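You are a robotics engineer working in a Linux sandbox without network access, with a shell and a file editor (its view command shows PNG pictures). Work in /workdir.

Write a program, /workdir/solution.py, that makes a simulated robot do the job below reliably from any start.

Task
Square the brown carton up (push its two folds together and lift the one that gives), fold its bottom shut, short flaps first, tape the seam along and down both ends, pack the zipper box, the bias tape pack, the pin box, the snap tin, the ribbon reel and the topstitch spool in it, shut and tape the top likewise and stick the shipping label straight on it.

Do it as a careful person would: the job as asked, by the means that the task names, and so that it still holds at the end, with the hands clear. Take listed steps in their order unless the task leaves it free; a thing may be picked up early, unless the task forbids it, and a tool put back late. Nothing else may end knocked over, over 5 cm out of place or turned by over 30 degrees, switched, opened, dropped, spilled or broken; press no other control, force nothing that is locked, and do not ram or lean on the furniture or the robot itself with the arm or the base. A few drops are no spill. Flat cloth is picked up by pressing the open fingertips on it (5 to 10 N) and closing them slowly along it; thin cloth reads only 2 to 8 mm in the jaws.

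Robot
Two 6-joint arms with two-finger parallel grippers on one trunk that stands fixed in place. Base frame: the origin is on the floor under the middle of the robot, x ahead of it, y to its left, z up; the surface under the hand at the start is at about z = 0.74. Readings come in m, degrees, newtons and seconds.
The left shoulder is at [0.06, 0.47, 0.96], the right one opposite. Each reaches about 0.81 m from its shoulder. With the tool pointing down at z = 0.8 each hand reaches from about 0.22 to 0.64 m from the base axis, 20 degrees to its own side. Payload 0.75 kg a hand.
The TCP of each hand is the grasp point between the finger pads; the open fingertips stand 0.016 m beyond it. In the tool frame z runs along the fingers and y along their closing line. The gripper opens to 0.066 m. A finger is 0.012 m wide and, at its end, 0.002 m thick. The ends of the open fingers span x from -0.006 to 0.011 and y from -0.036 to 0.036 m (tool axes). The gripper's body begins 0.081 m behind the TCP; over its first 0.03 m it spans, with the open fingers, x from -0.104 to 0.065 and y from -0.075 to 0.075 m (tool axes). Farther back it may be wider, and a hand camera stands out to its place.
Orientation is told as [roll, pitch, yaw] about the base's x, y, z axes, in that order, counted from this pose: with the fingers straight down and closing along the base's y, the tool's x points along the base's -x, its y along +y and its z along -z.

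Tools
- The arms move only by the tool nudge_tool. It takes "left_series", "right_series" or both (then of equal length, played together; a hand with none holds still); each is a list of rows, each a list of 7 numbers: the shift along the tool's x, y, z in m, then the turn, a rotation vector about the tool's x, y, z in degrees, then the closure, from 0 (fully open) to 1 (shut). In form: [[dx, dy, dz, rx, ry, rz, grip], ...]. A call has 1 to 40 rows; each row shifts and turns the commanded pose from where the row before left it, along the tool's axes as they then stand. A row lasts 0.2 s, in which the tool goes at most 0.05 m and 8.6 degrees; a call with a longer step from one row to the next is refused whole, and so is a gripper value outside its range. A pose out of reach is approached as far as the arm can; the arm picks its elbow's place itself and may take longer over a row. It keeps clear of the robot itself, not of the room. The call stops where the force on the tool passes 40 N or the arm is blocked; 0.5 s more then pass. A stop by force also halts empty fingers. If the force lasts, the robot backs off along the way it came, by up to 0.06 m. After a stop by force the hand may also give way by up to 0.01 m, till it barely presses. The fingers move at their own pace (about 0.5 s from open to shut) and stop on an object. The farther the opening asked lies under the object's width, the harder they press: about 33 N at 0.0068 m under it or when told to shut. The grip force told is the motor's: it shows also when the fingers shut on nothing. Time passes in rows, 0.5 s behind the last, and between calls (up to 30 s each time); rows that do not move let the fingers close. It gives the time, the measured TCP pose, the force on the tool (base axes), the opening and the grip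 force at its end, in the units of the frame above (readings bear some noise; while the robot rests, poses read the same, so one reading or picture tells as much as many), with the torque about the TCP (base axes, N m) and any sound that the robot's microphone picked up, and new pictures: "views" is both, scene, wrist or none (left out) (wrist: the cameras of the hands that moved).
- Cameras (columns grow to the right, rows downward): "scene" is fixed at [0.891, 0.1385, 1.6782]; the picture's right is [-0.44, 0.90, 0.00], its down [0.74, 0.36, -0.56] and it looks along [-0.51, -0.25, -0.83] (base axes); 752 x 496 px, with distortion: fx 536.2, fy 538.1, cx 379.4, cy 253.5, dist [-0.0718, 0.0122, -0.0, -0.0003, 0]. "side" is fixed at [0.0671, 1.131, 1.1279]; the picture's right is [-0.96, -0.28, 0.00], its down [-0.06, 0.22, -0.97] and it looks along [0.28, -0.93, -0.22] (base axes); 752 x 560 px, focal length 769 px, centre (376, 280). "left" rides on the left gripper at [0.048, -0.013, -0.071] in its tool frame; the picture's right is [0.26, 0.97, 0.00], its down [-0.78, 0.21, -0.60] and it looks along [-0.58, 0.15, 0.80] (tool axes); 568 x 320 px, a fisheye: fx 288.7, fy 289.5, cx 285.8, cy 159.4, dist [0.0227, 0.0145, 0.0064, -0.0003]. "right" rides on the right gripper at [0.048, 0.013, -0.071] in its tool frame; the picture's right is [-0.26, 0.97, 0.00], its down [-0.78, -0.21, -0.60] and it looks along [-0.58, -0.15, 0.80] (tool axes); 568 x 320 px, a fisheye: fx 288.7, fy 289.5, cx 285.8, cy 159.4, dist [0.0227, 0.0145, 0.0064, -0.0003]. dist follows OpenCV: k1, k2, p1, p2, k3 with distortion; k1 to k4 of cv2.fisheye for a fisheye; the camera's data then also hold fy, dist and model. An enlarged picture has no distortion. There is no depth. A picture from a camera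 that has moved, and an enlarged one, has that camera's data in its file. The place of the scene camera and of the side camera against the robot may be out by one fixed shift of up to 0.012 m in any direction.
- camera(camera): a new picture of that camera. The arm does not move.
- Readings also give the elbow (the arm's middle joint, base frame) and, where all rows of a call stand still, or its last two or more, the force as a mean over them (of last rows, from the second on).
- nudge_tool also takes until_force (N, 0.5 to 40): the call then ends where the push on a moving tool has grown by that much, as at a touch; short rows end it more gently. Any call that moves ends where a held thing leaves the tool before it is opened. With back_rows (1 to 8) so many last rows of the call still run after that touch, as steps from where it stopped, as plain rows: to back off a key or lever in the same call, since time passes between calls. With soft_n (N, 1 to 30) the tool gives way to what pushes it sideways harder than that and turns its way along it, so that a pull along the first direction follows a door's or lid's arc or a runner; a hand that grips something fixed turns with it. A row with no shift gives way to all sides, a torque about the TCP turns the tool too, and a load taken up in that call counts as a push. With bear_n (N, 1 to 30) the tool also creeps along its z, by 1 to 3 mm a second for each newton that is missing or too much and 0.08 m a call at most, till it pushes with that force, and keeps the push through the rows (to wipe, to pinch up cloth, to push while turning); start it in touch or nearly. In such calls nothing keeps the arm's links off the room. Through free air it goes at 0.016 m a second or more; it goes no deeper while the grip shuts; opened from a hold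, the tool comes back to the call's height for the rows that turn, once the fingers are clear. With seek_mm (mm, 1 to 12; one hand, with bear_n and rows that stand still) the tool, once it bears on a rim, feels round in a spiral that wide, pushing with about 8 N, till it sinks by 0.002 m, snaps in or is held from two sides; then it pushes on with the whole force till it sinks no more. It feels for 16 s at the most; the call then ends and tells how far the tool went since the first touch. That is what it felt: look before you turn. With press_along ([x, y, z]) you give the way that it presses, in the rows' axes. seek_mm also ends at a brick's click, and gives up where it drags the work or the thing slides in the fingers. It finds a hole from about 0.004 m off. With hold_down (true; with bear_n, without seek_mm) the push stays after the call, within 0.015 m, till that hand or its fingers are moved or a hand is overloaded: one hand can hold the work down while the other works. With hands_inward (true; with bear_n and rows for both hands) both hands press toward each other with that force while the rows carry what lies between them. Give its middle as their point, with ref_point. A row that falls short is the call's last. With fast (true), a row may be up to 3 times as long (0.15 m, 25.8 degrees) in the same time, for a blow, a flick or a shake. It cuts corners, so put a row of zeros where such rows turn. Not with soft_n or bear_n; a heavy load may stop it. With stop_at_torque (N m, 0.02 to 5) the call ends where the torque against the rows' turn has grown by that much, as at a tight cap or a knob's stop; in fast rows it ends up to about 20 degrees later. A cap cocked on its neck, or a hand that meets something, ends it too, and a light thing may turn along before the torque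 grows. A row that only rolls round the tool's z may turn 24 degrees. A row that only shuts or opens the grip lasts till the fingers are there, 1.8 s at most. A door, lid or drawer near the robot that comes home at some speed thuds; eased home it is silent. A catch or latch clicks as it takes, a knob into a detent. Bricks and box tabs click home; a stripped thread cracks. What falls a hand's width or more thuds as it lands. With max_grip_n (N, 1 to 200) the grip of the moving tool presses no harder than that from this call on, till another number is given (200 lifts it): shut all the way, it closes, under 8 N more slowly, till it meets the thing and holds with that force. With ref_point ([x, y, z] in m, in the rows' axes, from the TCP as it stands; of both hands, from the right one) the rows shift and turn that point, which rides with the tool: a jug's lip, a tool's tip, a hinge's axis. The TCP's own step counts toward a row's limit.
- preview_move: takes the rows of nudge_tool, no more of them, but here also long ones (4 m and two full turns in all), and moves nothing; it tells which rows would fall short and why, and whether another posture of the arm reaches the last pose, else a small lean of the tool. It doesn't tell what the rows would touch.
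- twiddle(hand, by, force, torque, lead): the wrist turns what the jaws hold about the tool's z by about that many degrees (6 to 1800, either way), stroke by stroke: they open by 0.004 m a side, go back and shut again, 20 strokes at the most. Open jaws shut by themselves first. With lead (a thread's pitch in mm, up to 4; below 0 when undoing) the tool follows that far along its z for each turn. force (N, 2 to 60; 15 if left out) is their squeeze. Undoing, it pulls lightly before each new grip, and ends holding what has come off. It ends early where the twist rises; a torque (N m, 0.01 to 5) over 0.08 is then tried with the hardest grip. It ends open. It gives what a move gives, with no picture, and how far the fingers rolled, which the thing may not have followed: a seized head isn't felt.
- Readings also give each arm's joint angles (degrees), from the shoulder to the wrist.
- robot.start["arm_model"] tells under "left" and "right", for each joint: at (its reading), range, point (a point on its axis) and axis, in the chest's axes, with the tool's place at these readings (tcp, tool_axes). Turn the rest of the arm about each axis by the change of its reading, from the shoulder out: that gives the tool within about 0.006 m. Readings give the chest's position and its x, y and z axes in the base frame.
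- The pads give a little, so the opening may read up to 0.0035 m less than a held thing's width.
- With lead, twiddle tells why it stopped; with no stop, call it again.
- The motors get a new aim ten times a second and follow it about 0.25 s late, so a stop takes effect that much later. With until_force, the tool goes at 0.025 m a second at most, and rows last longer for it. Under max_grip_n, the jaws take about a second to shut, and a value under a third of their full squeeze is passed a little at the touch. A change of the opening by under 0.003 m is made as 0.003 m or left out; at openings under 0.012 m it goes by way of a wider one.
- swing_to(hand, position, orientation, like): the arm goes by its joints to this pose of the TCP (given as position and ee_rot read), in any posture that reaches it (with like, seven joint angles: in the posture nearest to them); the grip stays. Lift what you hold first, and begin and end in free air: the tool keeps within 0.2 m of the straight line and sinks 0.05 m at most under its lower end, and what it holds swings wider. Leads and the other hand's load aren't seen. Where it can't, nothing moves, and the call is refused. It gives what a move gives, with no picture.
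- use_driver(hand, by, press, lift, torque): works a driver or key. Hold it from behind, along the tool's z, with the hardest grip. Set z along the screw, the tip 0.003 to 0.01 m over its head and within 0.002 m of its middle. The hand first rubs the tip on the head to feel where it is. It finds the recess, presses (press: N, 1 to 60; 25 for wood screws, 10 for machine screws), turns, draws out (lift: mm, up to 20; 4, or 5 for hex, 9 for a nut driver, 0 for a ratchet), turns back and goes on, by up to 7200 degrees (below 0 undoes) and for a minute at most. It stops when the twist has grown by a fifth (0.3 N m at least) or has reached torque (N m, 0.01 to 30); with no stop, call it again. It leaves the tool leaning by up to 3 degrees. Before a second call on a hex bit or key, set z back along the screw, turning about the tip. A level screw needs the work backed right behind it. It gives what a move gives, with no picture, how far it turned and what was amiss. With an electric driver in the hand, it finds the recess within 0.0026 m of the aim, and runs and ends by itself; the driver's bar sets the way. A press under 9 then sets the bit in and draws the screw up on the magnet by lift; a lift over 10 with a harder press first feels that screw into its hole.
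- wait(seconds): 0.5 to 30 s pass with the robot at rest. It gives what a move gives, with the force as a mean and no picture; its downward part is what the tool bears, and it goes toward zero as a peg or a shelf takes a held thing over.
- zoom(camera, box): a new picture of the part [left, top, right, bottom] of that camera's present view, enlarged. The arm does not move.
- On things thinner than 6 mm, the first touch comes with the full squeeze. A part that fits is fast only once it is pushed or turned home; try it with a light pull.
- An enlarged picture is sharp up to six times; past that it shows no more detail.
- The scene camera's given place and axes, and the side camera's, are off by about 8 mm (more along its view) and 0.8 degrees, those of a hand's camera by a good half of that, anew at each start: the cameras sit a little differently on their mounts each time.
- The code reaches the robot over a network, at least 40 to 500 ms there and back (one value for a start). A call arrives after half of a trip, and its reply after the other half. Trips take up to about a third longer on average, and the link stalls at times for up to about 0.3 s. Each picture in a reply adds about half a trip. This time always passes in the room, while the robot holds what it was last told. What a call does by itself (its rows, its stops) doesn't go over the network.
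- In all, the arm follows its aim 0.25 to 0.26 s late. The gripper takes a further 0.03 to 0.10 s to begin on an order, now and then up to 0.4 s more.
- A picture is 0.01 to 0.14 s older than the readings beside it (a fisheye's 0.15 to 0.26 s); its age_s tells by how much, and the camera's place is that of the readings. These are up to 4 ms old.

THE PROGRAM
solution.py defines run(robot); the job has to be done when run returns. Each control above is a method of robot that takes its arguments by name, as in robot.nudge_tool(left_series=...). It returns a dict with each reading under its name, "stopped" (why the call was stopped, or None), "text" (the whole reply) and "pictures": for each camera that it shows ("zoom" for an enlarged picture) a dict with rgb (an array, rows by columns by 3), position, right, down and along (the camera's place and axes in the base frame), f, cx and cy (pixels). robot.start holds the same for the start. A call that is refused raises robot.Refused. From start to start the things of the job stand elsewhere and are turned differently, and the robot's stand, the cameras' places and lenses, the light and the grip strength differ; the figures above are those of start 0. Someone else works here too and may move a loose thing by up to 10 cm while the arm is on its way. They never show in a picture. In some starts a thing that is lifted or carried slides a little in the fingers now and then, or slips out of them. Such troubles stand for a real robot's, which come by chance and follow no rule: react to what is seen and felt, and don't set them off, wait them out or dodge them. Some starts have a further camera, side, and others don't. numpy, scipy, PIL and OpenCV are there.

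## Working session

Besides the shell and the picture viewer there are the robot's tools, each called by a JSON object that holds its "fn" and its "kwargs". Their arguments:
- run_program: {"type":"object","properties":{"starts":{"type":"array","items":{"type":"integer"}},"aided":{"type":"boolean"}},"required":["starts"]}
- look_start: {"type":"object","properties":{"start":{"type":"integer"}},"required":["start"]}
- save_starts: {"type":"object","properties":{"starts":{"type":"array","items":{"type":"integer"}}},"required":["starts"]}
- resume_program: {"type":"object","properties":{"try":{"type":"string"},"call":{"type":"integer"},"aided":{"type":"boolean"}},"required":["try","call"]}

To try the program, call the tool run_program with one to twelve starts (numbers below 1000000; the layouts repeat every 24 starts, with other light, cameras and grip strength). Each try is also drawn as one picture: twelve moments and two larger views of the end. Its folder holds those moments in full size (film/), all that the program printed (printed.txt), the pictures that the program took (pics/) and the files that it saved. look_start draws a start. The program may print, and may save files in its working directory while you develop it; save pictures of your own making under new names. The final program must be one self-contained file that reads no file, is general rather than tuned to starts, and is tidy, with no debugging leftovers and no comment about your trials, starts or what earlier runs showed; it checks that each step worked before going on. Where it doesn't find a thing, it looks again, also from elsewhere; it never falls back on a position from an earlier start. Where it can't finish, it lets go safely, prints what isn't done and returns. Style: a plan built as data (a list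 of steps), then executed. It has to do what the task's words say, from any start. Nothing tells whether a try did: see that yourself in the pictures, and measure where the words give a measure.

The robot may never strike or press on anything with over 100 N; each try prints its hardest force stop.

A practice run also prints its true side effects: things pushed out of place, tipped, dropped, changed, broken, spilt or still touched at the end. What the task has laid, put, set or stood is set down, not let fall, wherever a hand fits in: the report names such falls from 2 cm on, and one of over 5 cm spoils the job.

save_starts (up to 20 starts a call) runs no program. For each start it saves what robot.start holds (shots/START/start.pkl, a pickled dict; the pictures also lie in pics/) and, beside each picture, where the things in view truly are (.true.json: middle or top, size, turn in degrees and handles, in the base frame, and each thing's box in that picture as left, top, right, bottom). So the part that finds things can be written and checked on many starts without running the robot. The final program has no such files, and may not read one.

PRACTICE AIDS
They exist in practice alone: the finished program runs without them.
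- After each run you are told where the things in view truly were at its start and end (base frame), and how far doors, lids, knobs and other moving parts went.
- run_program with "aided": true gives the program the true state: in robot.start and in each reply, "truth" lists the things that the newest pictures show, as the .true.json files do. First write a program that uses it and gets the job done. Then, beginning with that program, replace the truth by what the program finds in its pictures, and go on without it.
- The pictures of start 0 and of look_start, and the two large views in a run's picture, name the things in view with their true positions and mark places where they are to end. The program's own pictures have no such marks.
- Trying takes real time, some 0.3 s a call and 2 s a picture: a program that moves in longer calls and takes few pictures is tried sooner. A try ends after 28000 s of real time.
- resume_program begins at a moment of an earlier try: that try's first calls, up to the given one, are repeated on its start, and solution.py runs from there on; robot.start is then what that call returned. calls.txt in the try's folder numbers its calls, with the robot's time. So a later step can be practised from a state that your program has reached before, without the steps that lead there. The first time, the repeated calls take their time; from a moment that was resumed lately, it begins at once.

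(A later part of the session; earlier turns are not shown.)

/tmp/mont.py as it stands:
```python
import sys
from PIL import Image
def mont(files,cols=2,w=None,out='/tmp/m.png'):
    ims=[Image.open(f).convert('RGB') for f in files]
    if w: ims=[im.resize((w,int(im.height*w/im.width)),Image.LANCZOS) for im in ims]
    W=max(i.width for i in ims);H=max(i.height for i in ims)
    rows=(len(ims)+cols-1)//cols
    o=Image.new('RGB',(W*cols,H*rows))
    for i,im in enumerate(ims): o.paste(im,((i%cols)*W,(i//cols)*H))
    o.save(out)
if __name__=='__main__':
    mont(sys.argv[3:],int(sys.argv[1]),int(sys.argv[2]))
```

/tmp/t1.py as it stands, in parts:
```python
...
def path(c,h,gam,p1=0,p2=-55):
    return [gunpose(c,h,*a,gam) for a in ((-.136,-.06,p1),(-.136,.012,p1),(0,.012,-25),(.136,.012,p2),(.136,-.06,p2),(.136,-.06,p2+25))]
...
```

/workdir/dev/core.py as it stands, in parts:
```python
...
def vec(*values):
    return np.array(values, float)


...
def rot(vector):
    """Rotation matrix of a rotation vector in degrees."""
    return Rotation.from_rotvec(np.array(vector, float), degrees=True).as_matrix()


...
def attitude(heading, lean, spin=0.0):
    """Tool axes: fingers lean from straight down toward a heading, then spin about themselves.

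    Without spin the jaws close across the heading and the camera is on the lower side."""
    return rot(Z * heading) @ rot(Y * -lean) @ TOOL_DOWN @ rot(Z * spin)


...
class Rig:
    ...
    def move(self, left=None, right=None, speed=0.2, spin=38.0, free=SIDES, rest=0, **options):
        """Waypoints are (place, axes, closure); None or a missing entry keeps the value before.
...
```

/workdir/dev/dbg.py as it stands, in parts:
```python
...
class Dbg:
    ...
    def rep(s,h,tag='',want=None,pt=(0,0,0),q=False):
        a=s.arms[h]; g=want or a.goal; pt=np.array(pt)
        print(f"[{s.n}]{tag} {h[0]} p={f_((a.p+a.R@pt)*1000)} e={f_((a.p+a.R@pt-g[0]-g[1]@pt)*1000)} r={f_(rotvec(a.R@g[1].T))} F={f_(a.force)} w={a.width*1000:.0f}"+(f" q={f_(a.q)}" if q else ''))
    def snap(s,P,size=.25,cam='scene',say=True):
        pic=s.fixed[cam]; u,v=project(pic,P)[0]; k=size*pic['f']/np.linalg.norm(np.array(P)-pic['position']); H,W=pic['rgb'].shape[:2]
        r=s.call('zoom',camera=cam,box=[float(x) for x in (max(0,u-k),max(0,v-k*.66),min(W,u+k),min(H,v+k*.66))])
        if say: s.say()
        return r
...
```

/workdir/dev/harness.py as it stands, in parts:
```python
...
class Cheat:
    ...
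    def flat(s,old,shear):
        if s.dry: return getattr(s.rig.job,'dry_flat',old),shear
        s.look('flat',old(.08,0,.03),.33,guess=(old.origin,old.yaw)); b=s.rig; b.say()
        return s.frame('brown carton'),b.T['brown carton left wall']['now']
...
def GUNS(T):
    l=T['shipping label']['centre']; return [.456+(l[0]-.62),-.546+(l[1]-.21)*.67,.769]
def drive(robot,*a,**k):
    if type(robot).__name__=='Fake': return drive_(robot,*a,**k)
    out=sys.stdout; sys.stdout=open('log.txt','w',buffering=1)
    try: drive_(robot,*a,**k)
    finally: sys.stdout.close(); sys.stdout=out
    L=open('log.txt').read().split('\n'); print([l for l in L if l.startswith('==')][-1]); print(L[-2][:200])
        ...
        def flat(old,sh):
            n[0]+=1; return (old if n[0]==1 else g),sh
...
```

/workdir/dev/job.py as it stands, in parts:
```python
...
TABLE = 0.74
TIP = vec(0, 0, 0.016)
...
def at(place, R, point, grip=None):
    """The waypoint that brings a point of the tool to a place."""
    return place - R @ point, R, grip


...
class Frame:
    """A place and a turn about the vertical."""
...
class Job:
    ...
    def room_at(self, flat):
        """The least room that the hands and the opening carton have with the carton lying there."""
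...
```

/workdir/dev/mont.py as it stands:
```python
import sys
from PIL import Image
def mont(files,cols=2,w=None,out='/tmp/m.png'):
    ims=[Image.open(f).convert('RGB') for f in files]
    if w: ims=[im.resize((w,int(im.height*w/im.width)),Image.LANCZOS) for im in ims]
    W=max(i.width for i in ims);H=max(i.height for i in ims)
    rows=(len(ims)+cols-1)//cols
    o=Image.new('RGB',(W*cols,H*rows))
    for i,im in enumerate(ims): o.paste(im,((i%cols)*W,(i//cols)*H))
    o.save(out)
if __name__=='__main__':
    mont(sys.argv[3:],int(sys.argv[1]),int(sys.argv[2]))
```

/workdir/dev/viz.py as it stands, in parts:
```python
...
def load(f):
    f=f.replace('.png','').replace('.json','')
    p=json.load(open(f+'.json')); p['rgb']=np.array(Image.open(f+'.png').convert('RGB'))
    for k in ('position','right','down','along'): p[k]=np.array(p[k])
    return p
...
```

```bash
cd /workdir; cat solution.py; cat dev/x_yaw.py
```

```text
import sys,re
sys.path.insert(0,'/workdir/dev')
from harness import *
def probe(j):
    rig=j.rig
    for side,y,name,R in (('right',-.1,'down0',attitude(0,0)),('right',-.1,'down90',attitude(90,0)),('right',-.1,'down150',attitude(150,0)),('right',-.3,'down0',attitude(0,0)),('right',-.1,'h90 l20',attitude(90,20)),('right',-.1,'h150 l20',attitude(150,20)),
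                          ('left',-.1,'ledge-10',attitude(-10,45,90)),('left',-.1,'ledge-35',attitude(-35,45,90)),('left',-.1,'ledge-10m',attitude(-10,45,-90)),('left',-.05,'ledge-10 l35',attitude(-10,35,90)),('left',-.1,'h-75 l20',attitude(-75,20)),('right',-.25,'horiz',attitude(0,70))):
        a=rig.arms[side]; z=.84 if name=='horiz' else .742; p0=at(vec(.40,y,z),R,TIP)[0]
        rows=[[*(a.R.T@(p0-a.p)),*rotvec(a.R.T@R),1]]+[[*(R.T@(X*-.01)),0,0,0,1]]*28
        t=rig.robot.preview_move(**{side+'_series':[[float(v) for v in r] for r in rows]})['text']; rig.n+=1
        print(side,y,name,t[:330].replace('\n',' '))
def drag(j):
    rig=j.rig
    for name,R,g in (('open vert',attitude(0,0),0),('shut vert',attitude(0,0),1),('open lean30',attitude(0,30),0),('open lean30 side',attitude(90,30),0)):
        f,_=j.eyes.flat(j.flat,2); P=lambda d,z:at(f(.085,d-.02,z),R,TIP,g)
        rig.move(right=[P(0,.08),P(0,.025)]); rig.move(right=P(0,.004),speed=.04,free=()); rig.rep('right',name,None,TIP)
        rig.move(right=P(.04,.004),speed=.04,free=()); rig.rep('right','slid',None,TIP); rig.snap(f(0,0,0))
        rig.move(right=P(.04,.08),speed=.06)
Job.probe=probe; Job.drag=drag
def run(robot):
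    drive(robot,[('probe',),('drag',)],'066_start16/s48.pkl')
import sys
sys.path.insert(0,'/workdir/dev')
from dbg import *
tip=vec(0,0,.016)
def paths(P): return {h:[p[h] for p in P] for h in SIDES}
def run(robot):
    b=begin(robot,'short'); L,Rr=b.left,b.right
    c=vec(.433,-.073,.926)
    def rep(t): b.rep('left',t,None,tip); b.rep('right','',None,tip)
    obst(tube=(c-Z*.05,(.089,.124,.138)))
    def grip(c,yaw,g,z=.055): return (c+rot(Z*yaw)@vec(-.087,0,z),attitude(yaw-90,0,0),g)
    b.move(left=[(L.p+vec(-.03,.12,.02),)],right=[(Rr.p+vec(0,-.04,.08),)])
    b.swing(right=grip(c+vec(0,-.08,0),3,.3,.125)); b.move(right=grip(c,3,.3,.125)); obst(tube=None)
    b.move(right=grip(c,3,.3),speed=.1); b.move(right=grip(c,3,1),rest=3,free=()); b.rep('right','pinch')
    c2=vec(.46,-.11,.926)
    b.move(right=[grip(c+(c2-c)*k,3+87*k,1,.058) for k in np.linspace(0,1,10)],speed=.1,spin=30,free=(),rest=2); b.rep('right','turned'); b.snap(c2,.25)
    b.move(right=grip(c2,90,.3),rest=2); b.move(right=grip(c2,90,.3,.125)); b.snap(c2,.25)
    b.save('yawed')
    t=b.T['brown carton']
    if abs(t['yaw'])<30: c=np.array(t['centre'])*vec(1,1,0)+rot(Z*t['yaw'])@vec(0,.087,.926); C=rot(Z*t['yaw'])
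    else: c=c2; C=np.eye(3)
    obst(tube=(c-Z*.05,(.124,.089,.138)))
    def flap(a,r=.055):
        y=.089-r*sind(a)+.004*cosd(a); z=r*cosd(a)+.004*sind(a)
        return dict(right=at(c+C@vec(.03,-y,z),C@attitude(90,np.interp(a,(0,90),(55,35)),90),tip,1),
                    left=at(c+C@vec(-.03,y,z+.007),C@attitude(-45,40,180),vec(0,.035,.016),0))
    b.move(right=(Rr.p+vec(0,-.08,0),))
    b.swing(**{h:(p[0]+Y*(.03 if h=='left' else -.03),p[1],p[2]) for h,p in flap(-30).items()})
    obst(tube=(c-Z*.095,(.124,.089,.092)))
    b.move(**paths([flap(a) for a in (-30,0,20,40,60,75,90,95)]),speed=.1,free=()); rep('90'); b.snap(c,.25)
    b.move(left=at(c+C@vec(-.02,0,.002),C@attitude(-45,40,180),tip,0),speed=.05,free=()); rep('astride')
    b.move(right=[flap(a)['right'] for a in (70,40,0)]); b.rep('left','hold',None,tip); b.snap(c,.2); b.call('camera',camera='left')
    b.c,b.C=c,C; b.save('held')
```

```bash
cd /workdir; cat dev/dry.py | head -70; cat dev/dbg.py; cat > /tmp/a.py <<'E'
import sys,json,pickle
sys.path.insert(0,'/workdir/dev')
import glob
for k in range(24):
    T={}
    for f in glob.glob(f'/workdir/shots/{k}/pics/*.true.json'):
        d=json.load(open(f)); d=d if isinstance(d,list) else d.get('things',d)
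        for t in d: T[t['name']]=t
    print(k,[(n[:14],[round(v,2) for v in t['centre'][:2]],round(t['yaw'])) for n,t in T.items() if n in('brown carton','shipping label') or 'card' in n])
E
python3 /tmp/a.py
```

```text
"""dry run: python3 dev/dry.py START  (ideal arms, no contacts but a crude table)"""
import sys,json,pickle,importlib.util,os
sys.path.insert(0,'/workdir/dev')
from core import *
import lib,dbg,geom
from scipy.spatial import cKDTree
class Fake:
    class Refused(Exception): pass
    def __init__(s,k):
        s.start=pickle.load(open(f'/workdir/shots/{k}/start.pkl','rb')); T={}
        for c in ('left','right','side','scene'):
            f=f'/workdir/shots/{k}/pics/000_{c}.true.json'
            if os.path.exists(f): T.update({t['name']:t for t in json.load(open(f))['things']})
        s.start['truth']=list(T.values()); s.A={h:Arm(h) for h in SIDES}; s.t=0; s.minq5=99
        for a in s.A.values(): a.read(s.start); a.rebase()
    def adopt(s,b):
        import copy; s.A=copy.deepcopy(b.arms)
    def reply(s):
        r=dict(s.start,text='',stopped=None,t=s.t)
        for h,a in s.A.items():
            r[h+'_position']=a.p; r[h+'_ee_rot']=lib.R2rpy(a.R); r[h+'_joint angles']=np.insert(a.q,2,0); r[h+'_width']=max(.02*(a.grip>.9),.066*(1-a.grip))
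        return r
    def nudge_tool(s,**k):
        n=max(len(k.get(h+'_series',[])) for h in SIDES); worst={}; s.n=getattr(s,'n',0)+1
        for i in range(n):
            for h,a in s.A.items():
                if h+'_series' not in k: continue
                row=k[h+'_series'][i]
                assert np.linalg.norm(row[:3])<=.05 and np.linalg.norm(row[3:6])<=8.6
                a.aim=(a.aim[0]+a.aim[1]@row[:3],a.aim[1]@rot(row[3:6])); a.grip=row[6]
                qc=a.joints(*a.aim,a.q)
                if qc is None: continue
                lo=qc+a.lag(a.q,np.ones(6)); hi=qc+a.lag(a.q,-np.ones(6)); q=np.clip(a.q,lo,hi)
                if np.abs(q-a.q).max()>32: print('   DRY: fast joints',h,np.round(a.q),np.round(q))
                a.q=q; a.p,a.R=a.chain(q)[:2]
            C={h:geom.cloud(a,a.q,.066*(1-a.grip)) for h,a in s.A.items()}
            for h in SIDES:
                if h+'_series' not in k: continue
                for part,P in C[h].items():
                    for name,box in {**geom.BASE,**geom.OBST}.items():
                        d=geom.sdf(P,*box).min()-geom.RAD.get(part,0); key=f'{h[0]}.{part}/{name}'
                        if d<(-1 if name[:3] in('box','tab') and part in('tip','finger','pay') else 0 if part in('tip','finger') else .005): worst[key]=min(worst.get(key,(9,)),(d,i))
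            d=cKDTree(np.vstack(list(C['left'].values()))).query(np.vstack(list(C['right'].values())))[0].min()
            if d<.02: worst['hands']=min(worst.get('hands',(9,)),(d,i))
        if worst:
            import traceback; ln=[f.lineno for f in traceback.extract_stack() if f.filename.endswith(('solution.py','job.py'))]
            print('   near',ln[-2:],' '.join(f'{k}={d*1000:.0f}@{i}/{n}' for k,(d,i) in worst.items()))
        s.t+=.2*n+.7
        return s.reply()
    def wait(s,seconds): s.t+=seconds; return s.reply()
    def camera(s,camera): return dict(pictures=s.start['pictures'],truth=s.start['truth'])
    def zoom(s,camera,box): return dict(pictures={'zoom':s.start['pictures'][camera]},truth=s.start['truth'])
if __name__=='__main__':
    f=Fake(int(sys.argv[1])); dbg.Dbg.save=lambda s,n:None; dbg.Dbg.say=lambda s:None
    oc=Arm.solve; seen=set()
    def command(a,*x):
        r=oc(a,*x)
        if a.short>.001:
            import traceback; ln=tuple(f.lineno for f in traceback.extract_stack() if f.filename.endswith('job.py'))
            if (ln,a.short//.008) not in seen: seen.add((ln,a.short//.008)); print('   short',ln,a.side,'%.0f'%(a.short*1000))
        return r
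    Arm.solve=command
    ob=dbg.begin
    def begin(robot,name=None,**k):
        if name: st=robot.start; robot.start={}; b=ob(robot,name,**k); robot.start=st; robot.adopt(b); return b
        return ob(robot,name,**k)
    dbg.begin=begin
    if len(sys.argv)<3: dbg.Dbg.rep=lambda *a,**k:None
    os.chdir('/tmp'); sp=importlib.util.spec_from_file_location('sol','/workdir/solution.py'); m=importlib.util.module_from_spec(sp); sp.loader.exec_module(m); m.run(f); print('dry ok, t=%.0f'%f.t)
import os,pickle,time
from core import *
import lib
from lib import project,truth
np.set_printoptions(precision=3,suppress=True,linewidth=160)
f_=lambda v:','.join('%d'%round(x) for x in v)
Arm.weight=0.; Arm.weight_at=np.zeros(3)
class Dbg:
    n=0; quiet=False
    def call(s,name,**a):
        s.n+=1; r=getattr(s.robot,name)(**a)
        if name not in('camera','zoom'):
            for ln in r['text'].split('\n'):
                if not any(ln.startswith(k) for k in ('t:','left_','right_','chest','stops so','stopped')) and 'joints allow' not in ln and ln.strip(): print('   NOTE',s.n,ln[:200])
            if r['stopped']: print('   STOP',s.n,r['stopped'][:160])
        if 'truth' in r and r['truth']: s.T={**getattr(s,'T',{}),**truth(r)}; s.Tnow=truth(r)
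        return r
    def rep(s,h,tag='',want=None,pt=(0,0,0),q=False):
        a=s.arms[h]; g=want or a.goal; pt=np.array(pt)
        print(f"[{s.n}]{tag} {h[0]} p={f_((a.p+a.R@pt)*1000)} e={f_((a.p+a.R@pt-g[0]-g[1]@pt)*1000)} r={f_(rotvec(a.R@g[1].T))} F={f_(a.force)} w={a.width*1000:.0f}"+(f" q={f_(a.q)}" if q else ''))
    def snap(s,P,size=.25,cam='scene',say=True):
        pic=s.fixed[cam]; u,v=project(pic,P)[0]; k=size*pic['f']/np.linalg.norm(np.array(P)-pic['position']); H,W=pic['rgb'].shape[:2]
        r=s.call('zoom',camera=cam,box=[float(x) for x in (max(0,u-k),max(0,v-k*.66),min(W,u+k),min(H,v+k*.66))])
        if say: s.say()
        return r
    def say(s):
        T=getattr(s,'Tnow',{}); out=[]
        for n,t in sorted(T.items()):
            if 'now' in t and 'back wall' not in n: out.append(''.join(w[0] for w in n.split()[2:4])+'=%d'%t['now'])
        o=lambda n:(f"{n.split()[-1]}({f_(np.array(T[n]['centre'])*1000)} yaw {T[n].get('yaw')} tilt {T[n].get('tilt')}) " if n in T else '')
        print(f'   [{s.n}] T',o('brown carton')+o('red tape gun'),' '.join(out))
    def save(s,name):
        pickle.dump({k:v for k,v in s.__dict__.items() if k not in('robot','reply')},open(f'/workdir/dev/st/{name}.pkl','wb')); print('SAVED',name,'at call',s.n)
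class DRig(Dbg,Rig): pass
def begin(robot,name=None,cls=DRig):
    if name:
        b=cls.__new__(cls); b.__dict__.update(pickle.load(open(f'/workdir/dev/st/{name}.pkl','rb'))); b.robot=robot
        if 'left_position' in robot.start: b.note(robot.start)
    else:
        b=cls(robot); b.fixed={k:v for k,v in robot.start['pictures'].items() if k in('scene','side')}; b.T=b.Tnow=truth(robot.start)
    return b
def at(P,R,pt,grip=None): return (np.array(P,float)-R@np.array(pt),R,grip)
from scipy.optimize import least_squares
def gun_true(b,guess):
    t=b.T['red tape gun']; c=np.array(t['centre']); h=np.array(t['handles'][0])
    def res(x):
        G=rot(x)@guess; hz=np.hypot(G[0,0],G[1,0])
        return np.r_[(G@vec(-.093,-.017,0)-(h-c))*1000,np.degrees(np.arccos(np.clip(G[2,2],-1,1)))-t['tilt'],wrap(np.degrees(np.arctan2(G[1,0],G[0,0]))-t['yaw'])*hz*(hz>.3)]
    s=least_squares(res,np.zeros(3)); return c,rot(s.x)@guess
def gun_in_tool(b,guess,say=True):
    r=b.right; c,G=gun_true(b,r.R@guess); Gt=r.R.T@G; ro=r.R.T@(c+G@vec(.141,-.05,0)-r.p)
    if say: print('      gun: roller',f_((c+G@vec(.141,-.05,0))*1000),'in tool',f_(ro*1000),'turn',f_(rotvec(Gt@np.diag([1.,-1,-1]))),'w',f_(G[:,2]*100),'phi %.0f'%np.degrees(np.arctan2(-G[2,1],-G[2,0])))
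    return Gt,ro

import geom
def obst(**boxes):
    """obst(name=(centre,half[,R]) or None)"""
    for k,v in boxes.items():
        if v is None: geom.OBST.pop(k,None)
        else: geom.OBST[k]=(np.array(v[0],float),v[2] if len(v)>2 else np.eye(3),np.array(v[1],float))
0 [('brown carton', [0.41, -0.17], -70), ('shipping label', [0.61, 0.09], -96)]
1 [('brown carton', [0.44, -0.14], -107), ('shipping label', [0.67, 0.13], -112)]
2 [('brown carton', [0.46, -0.22], -72), ('shipping label', [0.59, 0.1], -90)]
3 [('brown carton', [0.48, -0.06], -90), ('shipping label', [0.67, 0.21], -90)]
4 [('brown carton', [0.48, -0.19], -95), ('shipping label', [0.62, 0.06], -90)]
5 [('brown carton', [0.43, -0.1], -90), ('shipping label', [0.62, 0.16], -90)]
6 [('brown carton', [0.53, -0.27], -104), ('shipping label', [0.55, 0.08], -91)]
7 [('brown carton', [0.48, -0.14], -93), ('shipping label', [0.64, 0.14], -66)]
8 [('brown carton', [0.43, -0.2], -90), ('shipping label', [0.62, 0.06], -90)]
9 [('brown carton', [0.36, -0.21], -87), ('shipping label', [0.59, 0.14], -86)]
10 [('brown carton', [0.37, -0.14], -68), ('shipping label', [0.64, 0.11], -98)]
11 [('brown carton', [0.35, -0.13], -77), ('shipping label', [0.64, 0.21], -88)]
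12 [('brown carton', [0.38, -0.14], -77), ('shipping label', [0.63, 0.18], -102)]
13 [('brown carton', [0.43, -0.1], -90), ('shipping label', [0.62, 0.16], -90)]
14 [('brown carton', [0.5, -0.02], -97), ('shipping label', [0.69, 0.28], -114)]
15 [('brown carton', [0.41, -0.19], -75), ('shipping label', [0.63, 0.12], -113)]
16 [('brown carton', [0.43, -0.1], -90), ('shipping label', [0.62, 0.16], -90)]
17 [('brown carton', [0.48, -0.06], -90), ('shipping label', [0.67, 0.21], -90)]
18 [('brown carton', [0.43, -0.1], -90), ('shipping label', [0.62, 0.16], -90)]
19 [('brown carton', [0.41, -0.07], -69), ('shipping label', [0.68, 0.19], -91)]
20 [('brown carton', [0.43, -0.12], -82), ('shipping label', [0.62, 0.14], -81)]
21 [('brown carton', [0.48, -0.06], -90), ('shipping label', [0.67, 0.21], -90)]
22 [('brown carton', [0.48, -0.06], -90), ('shipping label', [0.67, 0.21], -90)]
23 [('brown carton', [0.48, -0.06], -90), ('shipping label', [0.67, 0.21], -90)]
```

```bash
cd /workdir; cat > /tmp/a.py <<'E'
import sys,json,pickle
sys.path.insert(0,'/workdir/dev')
import glob
from harness import *
class R: left=Arm('left'); right=Arm('right')
names=set()
for k in range(24):
    T={}
    for f in glob.glob(f'/workdir/shots/{k}/pics/*.true.json'):
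        d=json.load(open(f)); d=d if isinstance(d,list) else d.get('things',d)
        for t in d: T[t['name']]=t
    names|=set(T)
    j=Job(R,None); t=T['shipping label']; j.label=Frame(t['centre'],t['yaw']+90); j.gun=Frame(GUNS(T),10)
    out=[]
    for yaw in (-75,-82,-90,-97,-104,-111):
        P=[Frame((x,y,TABLE),yaw) for x in (.46,.475,.49,.505) for y in np.arange(-.23,-.04,.01)]
        g=max(P,key=j.room_at); out.append('%d:%d(%.2f,%.2f)'%(yaw,j.room_at(g)*1000,*g.origin[:2]))
    print(k,round(T['brown carton']['yaw']),' '.join(out))
print(names)
E
python3 /tmp/a.py; python3 dev/mont.py 3 600 shots/{0,2,6,10,14,19}/pics/000_scene.png
```

```text
0 -70 -75:-15(0.46,-0.09) -82:-20(0.46,-0.14) -90:-4(0.46,-0.17) -97:12(0.47,-0.18) -104:23(0.47,-0.19) -111:17(0.47,-0.22)
1 -107 -75:-12(0.46,-0.08) -82:5(0.46,-0.10) -90:10(0.47,-0.14) -97:20(0.49,-0.16) -104:23(0.47,-0.19) -111:17(0.47,-0.22)
2 -72 -75:-31(0.46,-0.10) -82:-20(0.46,-0.14) -90:-5(0.46,-0.15) -97:5(0.46,-0.17) -104:23(0.47,-0.19) -111:17(0.47,-0.22)
3 -90 -75:-12(0.46,-0.08) -82:5(0.46,-0.08) -90:19(0.47,-0.12) -97:30(0.49,-0.09) -104:23(0.47,-0.16) -111:17(0.47,-0.22)
4 -95 -75:-14(0.46,-0.08) -82:-14(0.46,-0.13) -90:-15(0.46,-0.18) -97:0(0.46,-0.20) -104:10(0.47,-0.21) -111:17(0.47,-0.22)
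5 -90 -75:-12(0.46,-0.08) -82:-3(0.46,-0.11) -90:4(0.46,-0.11) -97:20(0.47,-0.14) -104:23(0.47,-0.18) -111:17(0.47,-0.21)
6 -104 -75:-46(0.46,-0.13) -82:-28(0.46,-0.15) -90:-7(0.46,-0.17) -97:-4(0.46,-0.17) -104:8(0.46,-0.21) -111:17(0.47,-0.22)
7 -93 -75:-12(0.46,-0.08) -82:5(0.46,-0.10) -90:4(0.46,-0.15) -97:20(0.49,-0.16) -104:23(0.47,-0.19) -111:17(0.47,-0.22)
8 -90 -75:-14(0.46,-0.08) -82:-14(0.46,-0.13) -90:-15(0.46,-0.18) -97:0(0.46,-0.20) -104:10(0.47,-0.21) -111:17(0.47,-0.22)
9 -87 -75:-15(0.46,-0.09) -82:-13(0.47,-0.12) -90:0(0.51,-0.13) -97:5(0.47,-0.14) -104:23(0.47,-0.19) -111:17(0.47,-0.22)
10 -68 -75:-12(0.46,-0.08) -82:-3(0.46,-0.11) -90:2(0.46,-0.15) -97:18(0.47,-0.17) -104:23(0.47,-0.19) -111:17(0.47,-0.22)
11 -77 -75:-12(0.46,-0.08) -82:5(0.46,-0.07) -90:12(0.47,-0.08) -97:29(0.49,-0.10) -104:23(0.47,-0.15) -111:17(0.47,-0.18)
12 -77 -75:-12(0.46,-0.08) -82:2(0.47,-0.10) -90:7(0.47,-0.10) -97:23(0.49,-0.11) -104:23(0.47,-0.17) -111:17(0.47,-0.20)
13 -90 -75:-12(0.46,-0.08) -82:-3(0.46,-0.11) -90:4(0.46,-0.11) -97:20(0.47,-0.14) -104:23(0.47,-0.18) -111:17(0.47,-0.21)
14 -97 -75:-12(0.46,-0.05) -82:5(0.46,-0.05) -90:21(0.49,-0.07) -97:30(0.49,-0.09) -104:23(0.47,-0.11) -111:17(0.47,-0.22)
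15 -75 -75:-12(0.46,-0.08) -82:-9(0.46,-0.12) -90:4(0.46,-0.15) -97:18(0.47,-0.17) -104:23(0.47,-0.19) -111:17(0.47,-0.22)
16 -90 -75:-12(0.46,-0.08) -82:-3(0.46,-0.11) -90:4(0.46,-0.11) -97:20(0.47,-0.14) -104:23(0.47,-0.18) -111:17(0.47,-0.21)
17 -90 -75:-12(0.46,-0.08) -82:5(0.46,-0.08) -90:19(0.47,-0.12) -97:30(0.49,-0.09) -104:23(0.47,-0.16) -111:17(0.47,-0.22)
18 -90 -75:-12(0.46,-0.08) -82:-3(0.46,-0.11) -90:4(0.46,-0.11) -97:20(0.47,-0.14) -104:23(0.47,-0.18) -111:17(0.47,-0.21)
19 -69 -75:-12(0.46,-0.08) -82:5(0.46,-0.10) -90:19(0.47,-0.12) -97:30(0.49,-0.11) -104:23(0.47,-0.17) -111:17(0.47,-0.22)
20 -82 -75:-12(0.46,-0.08) -82:2(0.46,-0.10) -90:2(0.46,-0.13) -97:20(0.47,-0.15) -104:23(0.47,-0.19) -111:17(0.47,-0.22)
21 -90 -75:-12(0.46,-0.08) -82:5(0.46,-0.08) -90:19(0.47,-0.12) -97:30(0.49,-0.09) -104:23(0.47,-0.16) -111:17(0.47,-0.22)
22 -90 -75:-12(0.46,-0.08) -82:5(0.46,-0.08) -90:19(0.47,-0.12) -97:30(0.49,-0.09) -104:23(0.47,-0.16) -111:17(0.47,-0.22)
23 -90 -75:-12(0.46,-0.08) -82:5(0.46,-0.08) -90:19(0.47,-0.12) -97:30(0.49,-0.09) -104:23(0.47,-0.16) -111:17(0.47,-0.22)
{'bias tape pack', 'label feeder', 'brown carton left top flap', 'brown carton', 'brown carton back bottom flap', 'zipper box', 'brown carton inside', 'brown carton left wall', 'brown carton front top flap', 'pin box', 'snap tin', 'brown carton right wall', 'brown carton front bottom flap', 'brown carton back wall', 'shipping label', 'brown carton left bottom flap', 'brown carton back top flap', 'brown carton right bottom flap', 'ribbon reel', 'topstitch spool'}
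```

View /tmp/m.png

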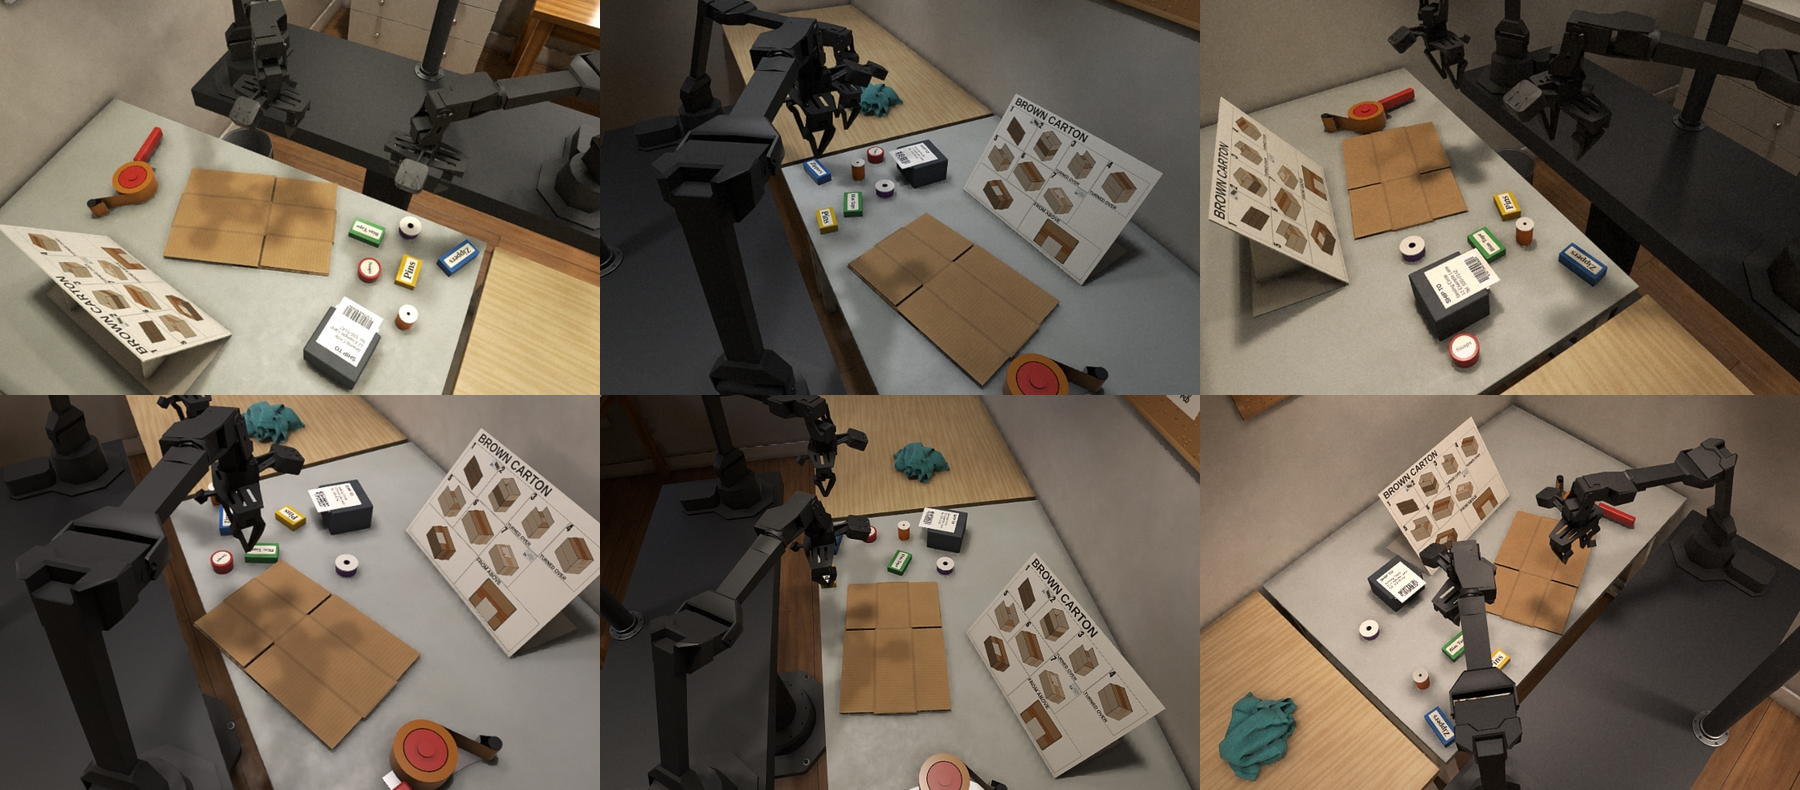

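```bash
cd /workdir; cat > solution.py <<'E'
import sys,re
sys.path.insert(0,'/workdir/dev')
from harness import *
def twist(j):
    rig=j.rig
    def pose(f,x,y,z): return at(f(x,y,z),f.R@attitude(120,0),TIP,0)
    def trial(name,x,y,path,z=.007):
        f,_=j.eyes.flat(j.flat,2); j.flat=f; print(name)
        P=pose(f,x,y,z)
        rig.move(right=[pose(f,x,y,.08),pose(f,x,y,.025)]); rig.move(right=P,speed=.04,free=()); rig.rep('right',name,None,TIP)
        for d,turn in path:
            rig.move(right=(P[0]+vec(*d,0),rot(Z*turn)@P[1]),speed=.05,spin=15,free=()); rig.rep('right','slid %s %s'%(d,turn),None,TIP); rig.snap(f(0,0,0))
        rig.move(right=(rig.right.goal[0]+Z*.07,),speed=.06)
    trial('twist centre',.085,0,[((0,0),-12),((0,0),0)])
    trial('twist+drag',.085,0,[((0,-.05),-10),((.04,-.05),-20),((0,0),-10),((.03,0),0)])
    trial('twist corner',-.06,-.03,[((0,0),-12),((0,0),0)])
Job.twist=twist
def run(robot):
    drive(robot,[('twist',)],'066_start16/s48.pkl')
E
python3 dev/dry.py 16 | tail -5
```

```text
twist centre
twist+drag
twist corner
== end call 73
dry ok, t=28
```

{"fn": "resume_program", "kwargs": {"try": "066_start16", "call": 48, "aided": true}}

```text
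start 16: the program ran to its end; ended at 116 s after 34 calls; force stops 0; side effects: none; picture: runs/068_start16/film.png
truly, at the start (base frame, m): brown carton middle [0.427, -0.105, 0.742], turned -90.0 degrees; zipper box middle [0.305, 0.235, 0.754], turned 124.0 degrees; brown carton inside top [0.382, -0.105, 0.828], turned -90.0 degrees; bias tape pack middle [0.389, 0.175, 0.751], turned -91.0 degrees; pin box middle [0.49, 0.212, 0.752], turned -66.0 degrees; snap tin middle [0.406, 0.286, 0.755], turned 78.0 degrees; ribbon reel middle [0.502, 0.046, 0.754], turned 25.0 degrees; topstitch spool middle [0.629, 0.062, 0.768], turned 169.0 degrees; shipping label middle [0.622, 0.16, 0.815], turned -90.0 degrees; brown carton left bottom flap middle [0.337, -0.07, 0.749], turned to 0.0 degrees (shut 90.0, open 0.0); brown carton front bottom flap middle [0.333, -0.105, 0.742], turned to 0.0 degrees (shut 90.0, open 0.0); brown carton left wall middle [0.427, -0.07, 0.749], turned to 2.0 degrees (shut 90.0, open 0.0); brown carton back bottom flap middle [0.333, -0.275, 0.752], turned to 0.0 degrees (shut 90.0, open 0.0); brown carton back wall middle [0.427, -0.275, 0.752], turned to 178.0 degrees (shut 90.0, open 0.0); brown carton left top flap middle [0.517, -0.07, 0.749], turned to 0.0 degrees (shut 90.0, open 0.0); brown carton front top flap middle [0.521, -0.105, 0.742], turned to 0.0 degrees (shut 90.0, open 0.0)
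truly, at the end (base frame, m): brown carton middle [0.482, -0.1, 0.742], turned -99.0 degrees; zipper box middle [0.305, 0.235, 0.754], turned 124.0 degrees; brown carton inside top [0.438, -0.093, 0.828], turned -99.0 degrees; bias tape pack middle [0.357, 0.532, 0.751], turned 1.0 degrees; pin box middle [0.49, 0.212, 0.752], turned -66.0 degrees; snap tin middle [0.406, 0.286, 0.755], turned 78.0 degrees; ribbon reel middle [0.365, 0.617, 0.754], turned 72.0 degrees; topstitch spool middle [0.343, 0.693, 0.768], turned -100.0 degrees; shipping label middle [0.622, 0.16, 0.815], turned -90.0 degrees; brown carton left wall middle [0.487, -0.066, 0.749], turned to 2.0 degrees (shut 90.0, open 0.0); brown carton left bottom flap middle [0.398, -0.051, 0.749], turned to 0.0 degrees (shut 90.0, open 0.0); brown carton front bottom flap middle [0.389, -0.086, 0.742], turned to 0.0 degrees (shut 90.0, open 0.0); brown carton left top flap middle [0.576, -0.08, 0.749], turned to 0.0 degrees (shut 90.0, open 0.0); brown carton front top flap middle [0.574, -0.115, 0.742], turned to 0.0 degrees (shut 90.0, open 0.0); brown carton back wall middle [0.455, -0.268, 0.752], turned to 178.0 degrees (shut 90.0, open 0.0); brown carton back bottom flap middle [0.362, -0.253, 0.752], turned to 0.0 degrees (shut 90.0, open 0.0)
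truly, parts that move: brown carton left bottom flap turns from 90 (shut) to 0 (open) degrees: 0 at the start, 0 to 0 on the way, 0 at the end; brown carton front bottom flap turns from 90 (shut) to 0 (open) degrees: 0 at the start, 0 to 0 on the way, 0 at the end; brown carton left wall turns from 90 (shut) to 0 (open) degrees: 2 at the start, 2 to 2 on the way, 2 at the end; brown carton back bottom flap turns from 90 (shut) to 0 (open) degrees: 0 at the start, 0 to 0 on the way, 0 at the end; brown carton back wall turns from 90 (shut) to 0 (open) degrees: 178 at the start, 178 to 178 on the way, 178 at the end; brown carton left top flap turns from 90 (shut) to 0 (open) degrees: 0 at the start, 0 to 0 on the way, 0 at the end; brown carton front top flap turns from 90 (shut) to 0 (open) degrees: 0 at the start, 0 to 0 on the way, 0 at the end; brown carton back top flap turns from 90 (shut) to 0 (open) degrees: 0 at the start, 0 to 0 on the way, 0 at the end
== end call 82
== end call 82
```

```bash
cd /workdir; cat runs/068*/log.txt
```

```text
== twist [] call 48 t=84
   [51] T carton(427,-105,742 yaw -90.0 tilt 0) gun(456,-546,769 yaw 10.0 tilt 0)  bb=0 bt=0 fb=0 lb=0
twist centre
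[53]twist centre r p=428,-189,754 e=1,1,7 r=0,0,1 F=-3,-2,19 w=66
[54]slid (0, 0) -12 r p=429,-189,754 e=2,1,7 r=0,-1,1 F=-1,1,14 w=66
   [55] T carton(431,-103,742 yaw -91.0 tilt 0)  bb=0 bt=0 fb=0 ft=0 lb=0 lw=2
[56]slid (0, 0) 0 r p=430,-188,754 e=3,2,7 r=1,-1,-1 F=2,2,10 w=66
   [57] T carton(430,-105,742 yaw -91.0 tilt 0)  bb=0 bt=0 fb=0 ft=0 lb=0 lw=2
   [61] T carton(428,-106,742 yaw -90.0 tilt 0)  bb=0 bt=0 fb=0 ft=0 lb=0 lw=2
twist+drag
[63]twist+drag r p=432,-188,754 e=4,3,7 r=0,-1,0 F=-6,-5,12 w=66
[64]slid (0, -0.05) -10 r p=432,-235,754 e=4,6,7 r=1,-1,0 F=4,5,3 w=66
   [65] T carton(439,-142,742 yaw -93.0 tilt 0)  bb=0 bt=0 fb=0 ft=0 lb=0 lw=2
[66]slid (0.04, -0.05) -20 r p=471,-237,754 e=3,4,7 r=1,-1,0 F=-8,-3,11 w=66
   [67] T carton(487,-144,742 yaw -101.0 tilt 0)  bb=0 bt=0 fb=0 ft=0 lt=0 lw=2
[68]slid (0, 0) -10 r p=433,-189,754 e=5,2,7 r=1,-1,0 F=3,1,1 w=66
   [69] T carton(460,-102,742 yaw -101.0 tilt 0)  bb=0 bt=0 fb=0 ft=0 lb=0 lw=2
[70]slid (0.03, 0) 0 r p=459,-184,754 e=1,7,7 r=1,-1,0 F=-8,-2,10 w=66
   [71] T carton(478,-101,742 yaw -99.0 tilt 0)  bb=0 bt=0 fb=0 ft=0 lb=0 lw=2
   [75] T carton(478,-102,742 yaw -99.0 tilt 0)  bb=0 bt=0 fb=0 ft=0 lb=0 lw=2
twist corner
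[77]twist corner r p=459,-36,751 e=2,2,4 r=0,0,0 F=-5,-6,5 w=66
[78]slid (0, 0) -12 r p=463,-37,752 e=5,1,5 r=1,-1,0 F=-4,-4,3 w=66
   [79] T carton(478,-102,742 yaw -99.0 tilt 0)  bb=0 fb=0 ft=0 lb=0 lt=0 lw=2
[80]slid (0, 0) 0 r p=461,-35,751 e=3,3,4 r=1,-1,-1 F=-7,-7,4 w=66
   [81] T carton(482,-100,742 yaw -99.0 tilt 0)  bb=0 fb=0 ft=0 lb=0 lt=0 lw=2
== end call 82
```

```bash
cd /workdir; cat > solution.py <<'E'
import sys,re
sys.path.insert(0,'/workdir/dev')
from harness import *
def twist(j):
    rig=j.rig
    def pose(P):
        d=P-rig.right.shoulder; r=np.hypot(*d[:2])
        return at(P,attitude(np.degrees(np.arctan2(d[1],d[0])),np.interp(r,(.45,.72),(10,35))),TIP,1)
    def trial(name,x,y,d):
        f,_=j.eyes.flat(j.flat,2); j.flat=f; print(name)
        P=f(x,y,0); depth=lambda P:Z*(.008-np.interp(np.hypot(*(P-rig.right.shoulder)[:2]),(.35,.6),(.004,.012)))
        rig.move(right=[pose(P+Z*.08),pose(P+Z*.025)]); rig.move(right=pose(P+depth(P)),speed=.04,free=()); rig.rep('right',name,None,TIP); rig.snap(f(0,0,0))
        P=P+vec(*d,0)
        rig.move(right=pose(P+depth(P)),speed=.05,free=()); rig.rep('right','slid %s'%(d,),None,TIP); rig.snap(f(0,0,0))
        rig.move(right=pose(P+Z*.07),speed=.06)
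    trial('left fwd',-.095,0,(.08,0))
    trial('right fwd',.26,0,(.06,0))
    trial('right back',.22,0,(-.08,0))
    trial('left back',-.095,0,(-.06,0))
    trial('left along',-.095,0,(0,-.06))
    trial('centre',.085,0,(.04,.04))
    j.eyes.flat(j.flat,2)
Job.twist=twist
def run(robot):
    drive(robot,[('twist',)],'066_start16/s48.pkl')
E
python3 dev/dry.py 16 | tail -5
```

```text
left back
left along
centre
== end call 84
dry ok, t=47
```

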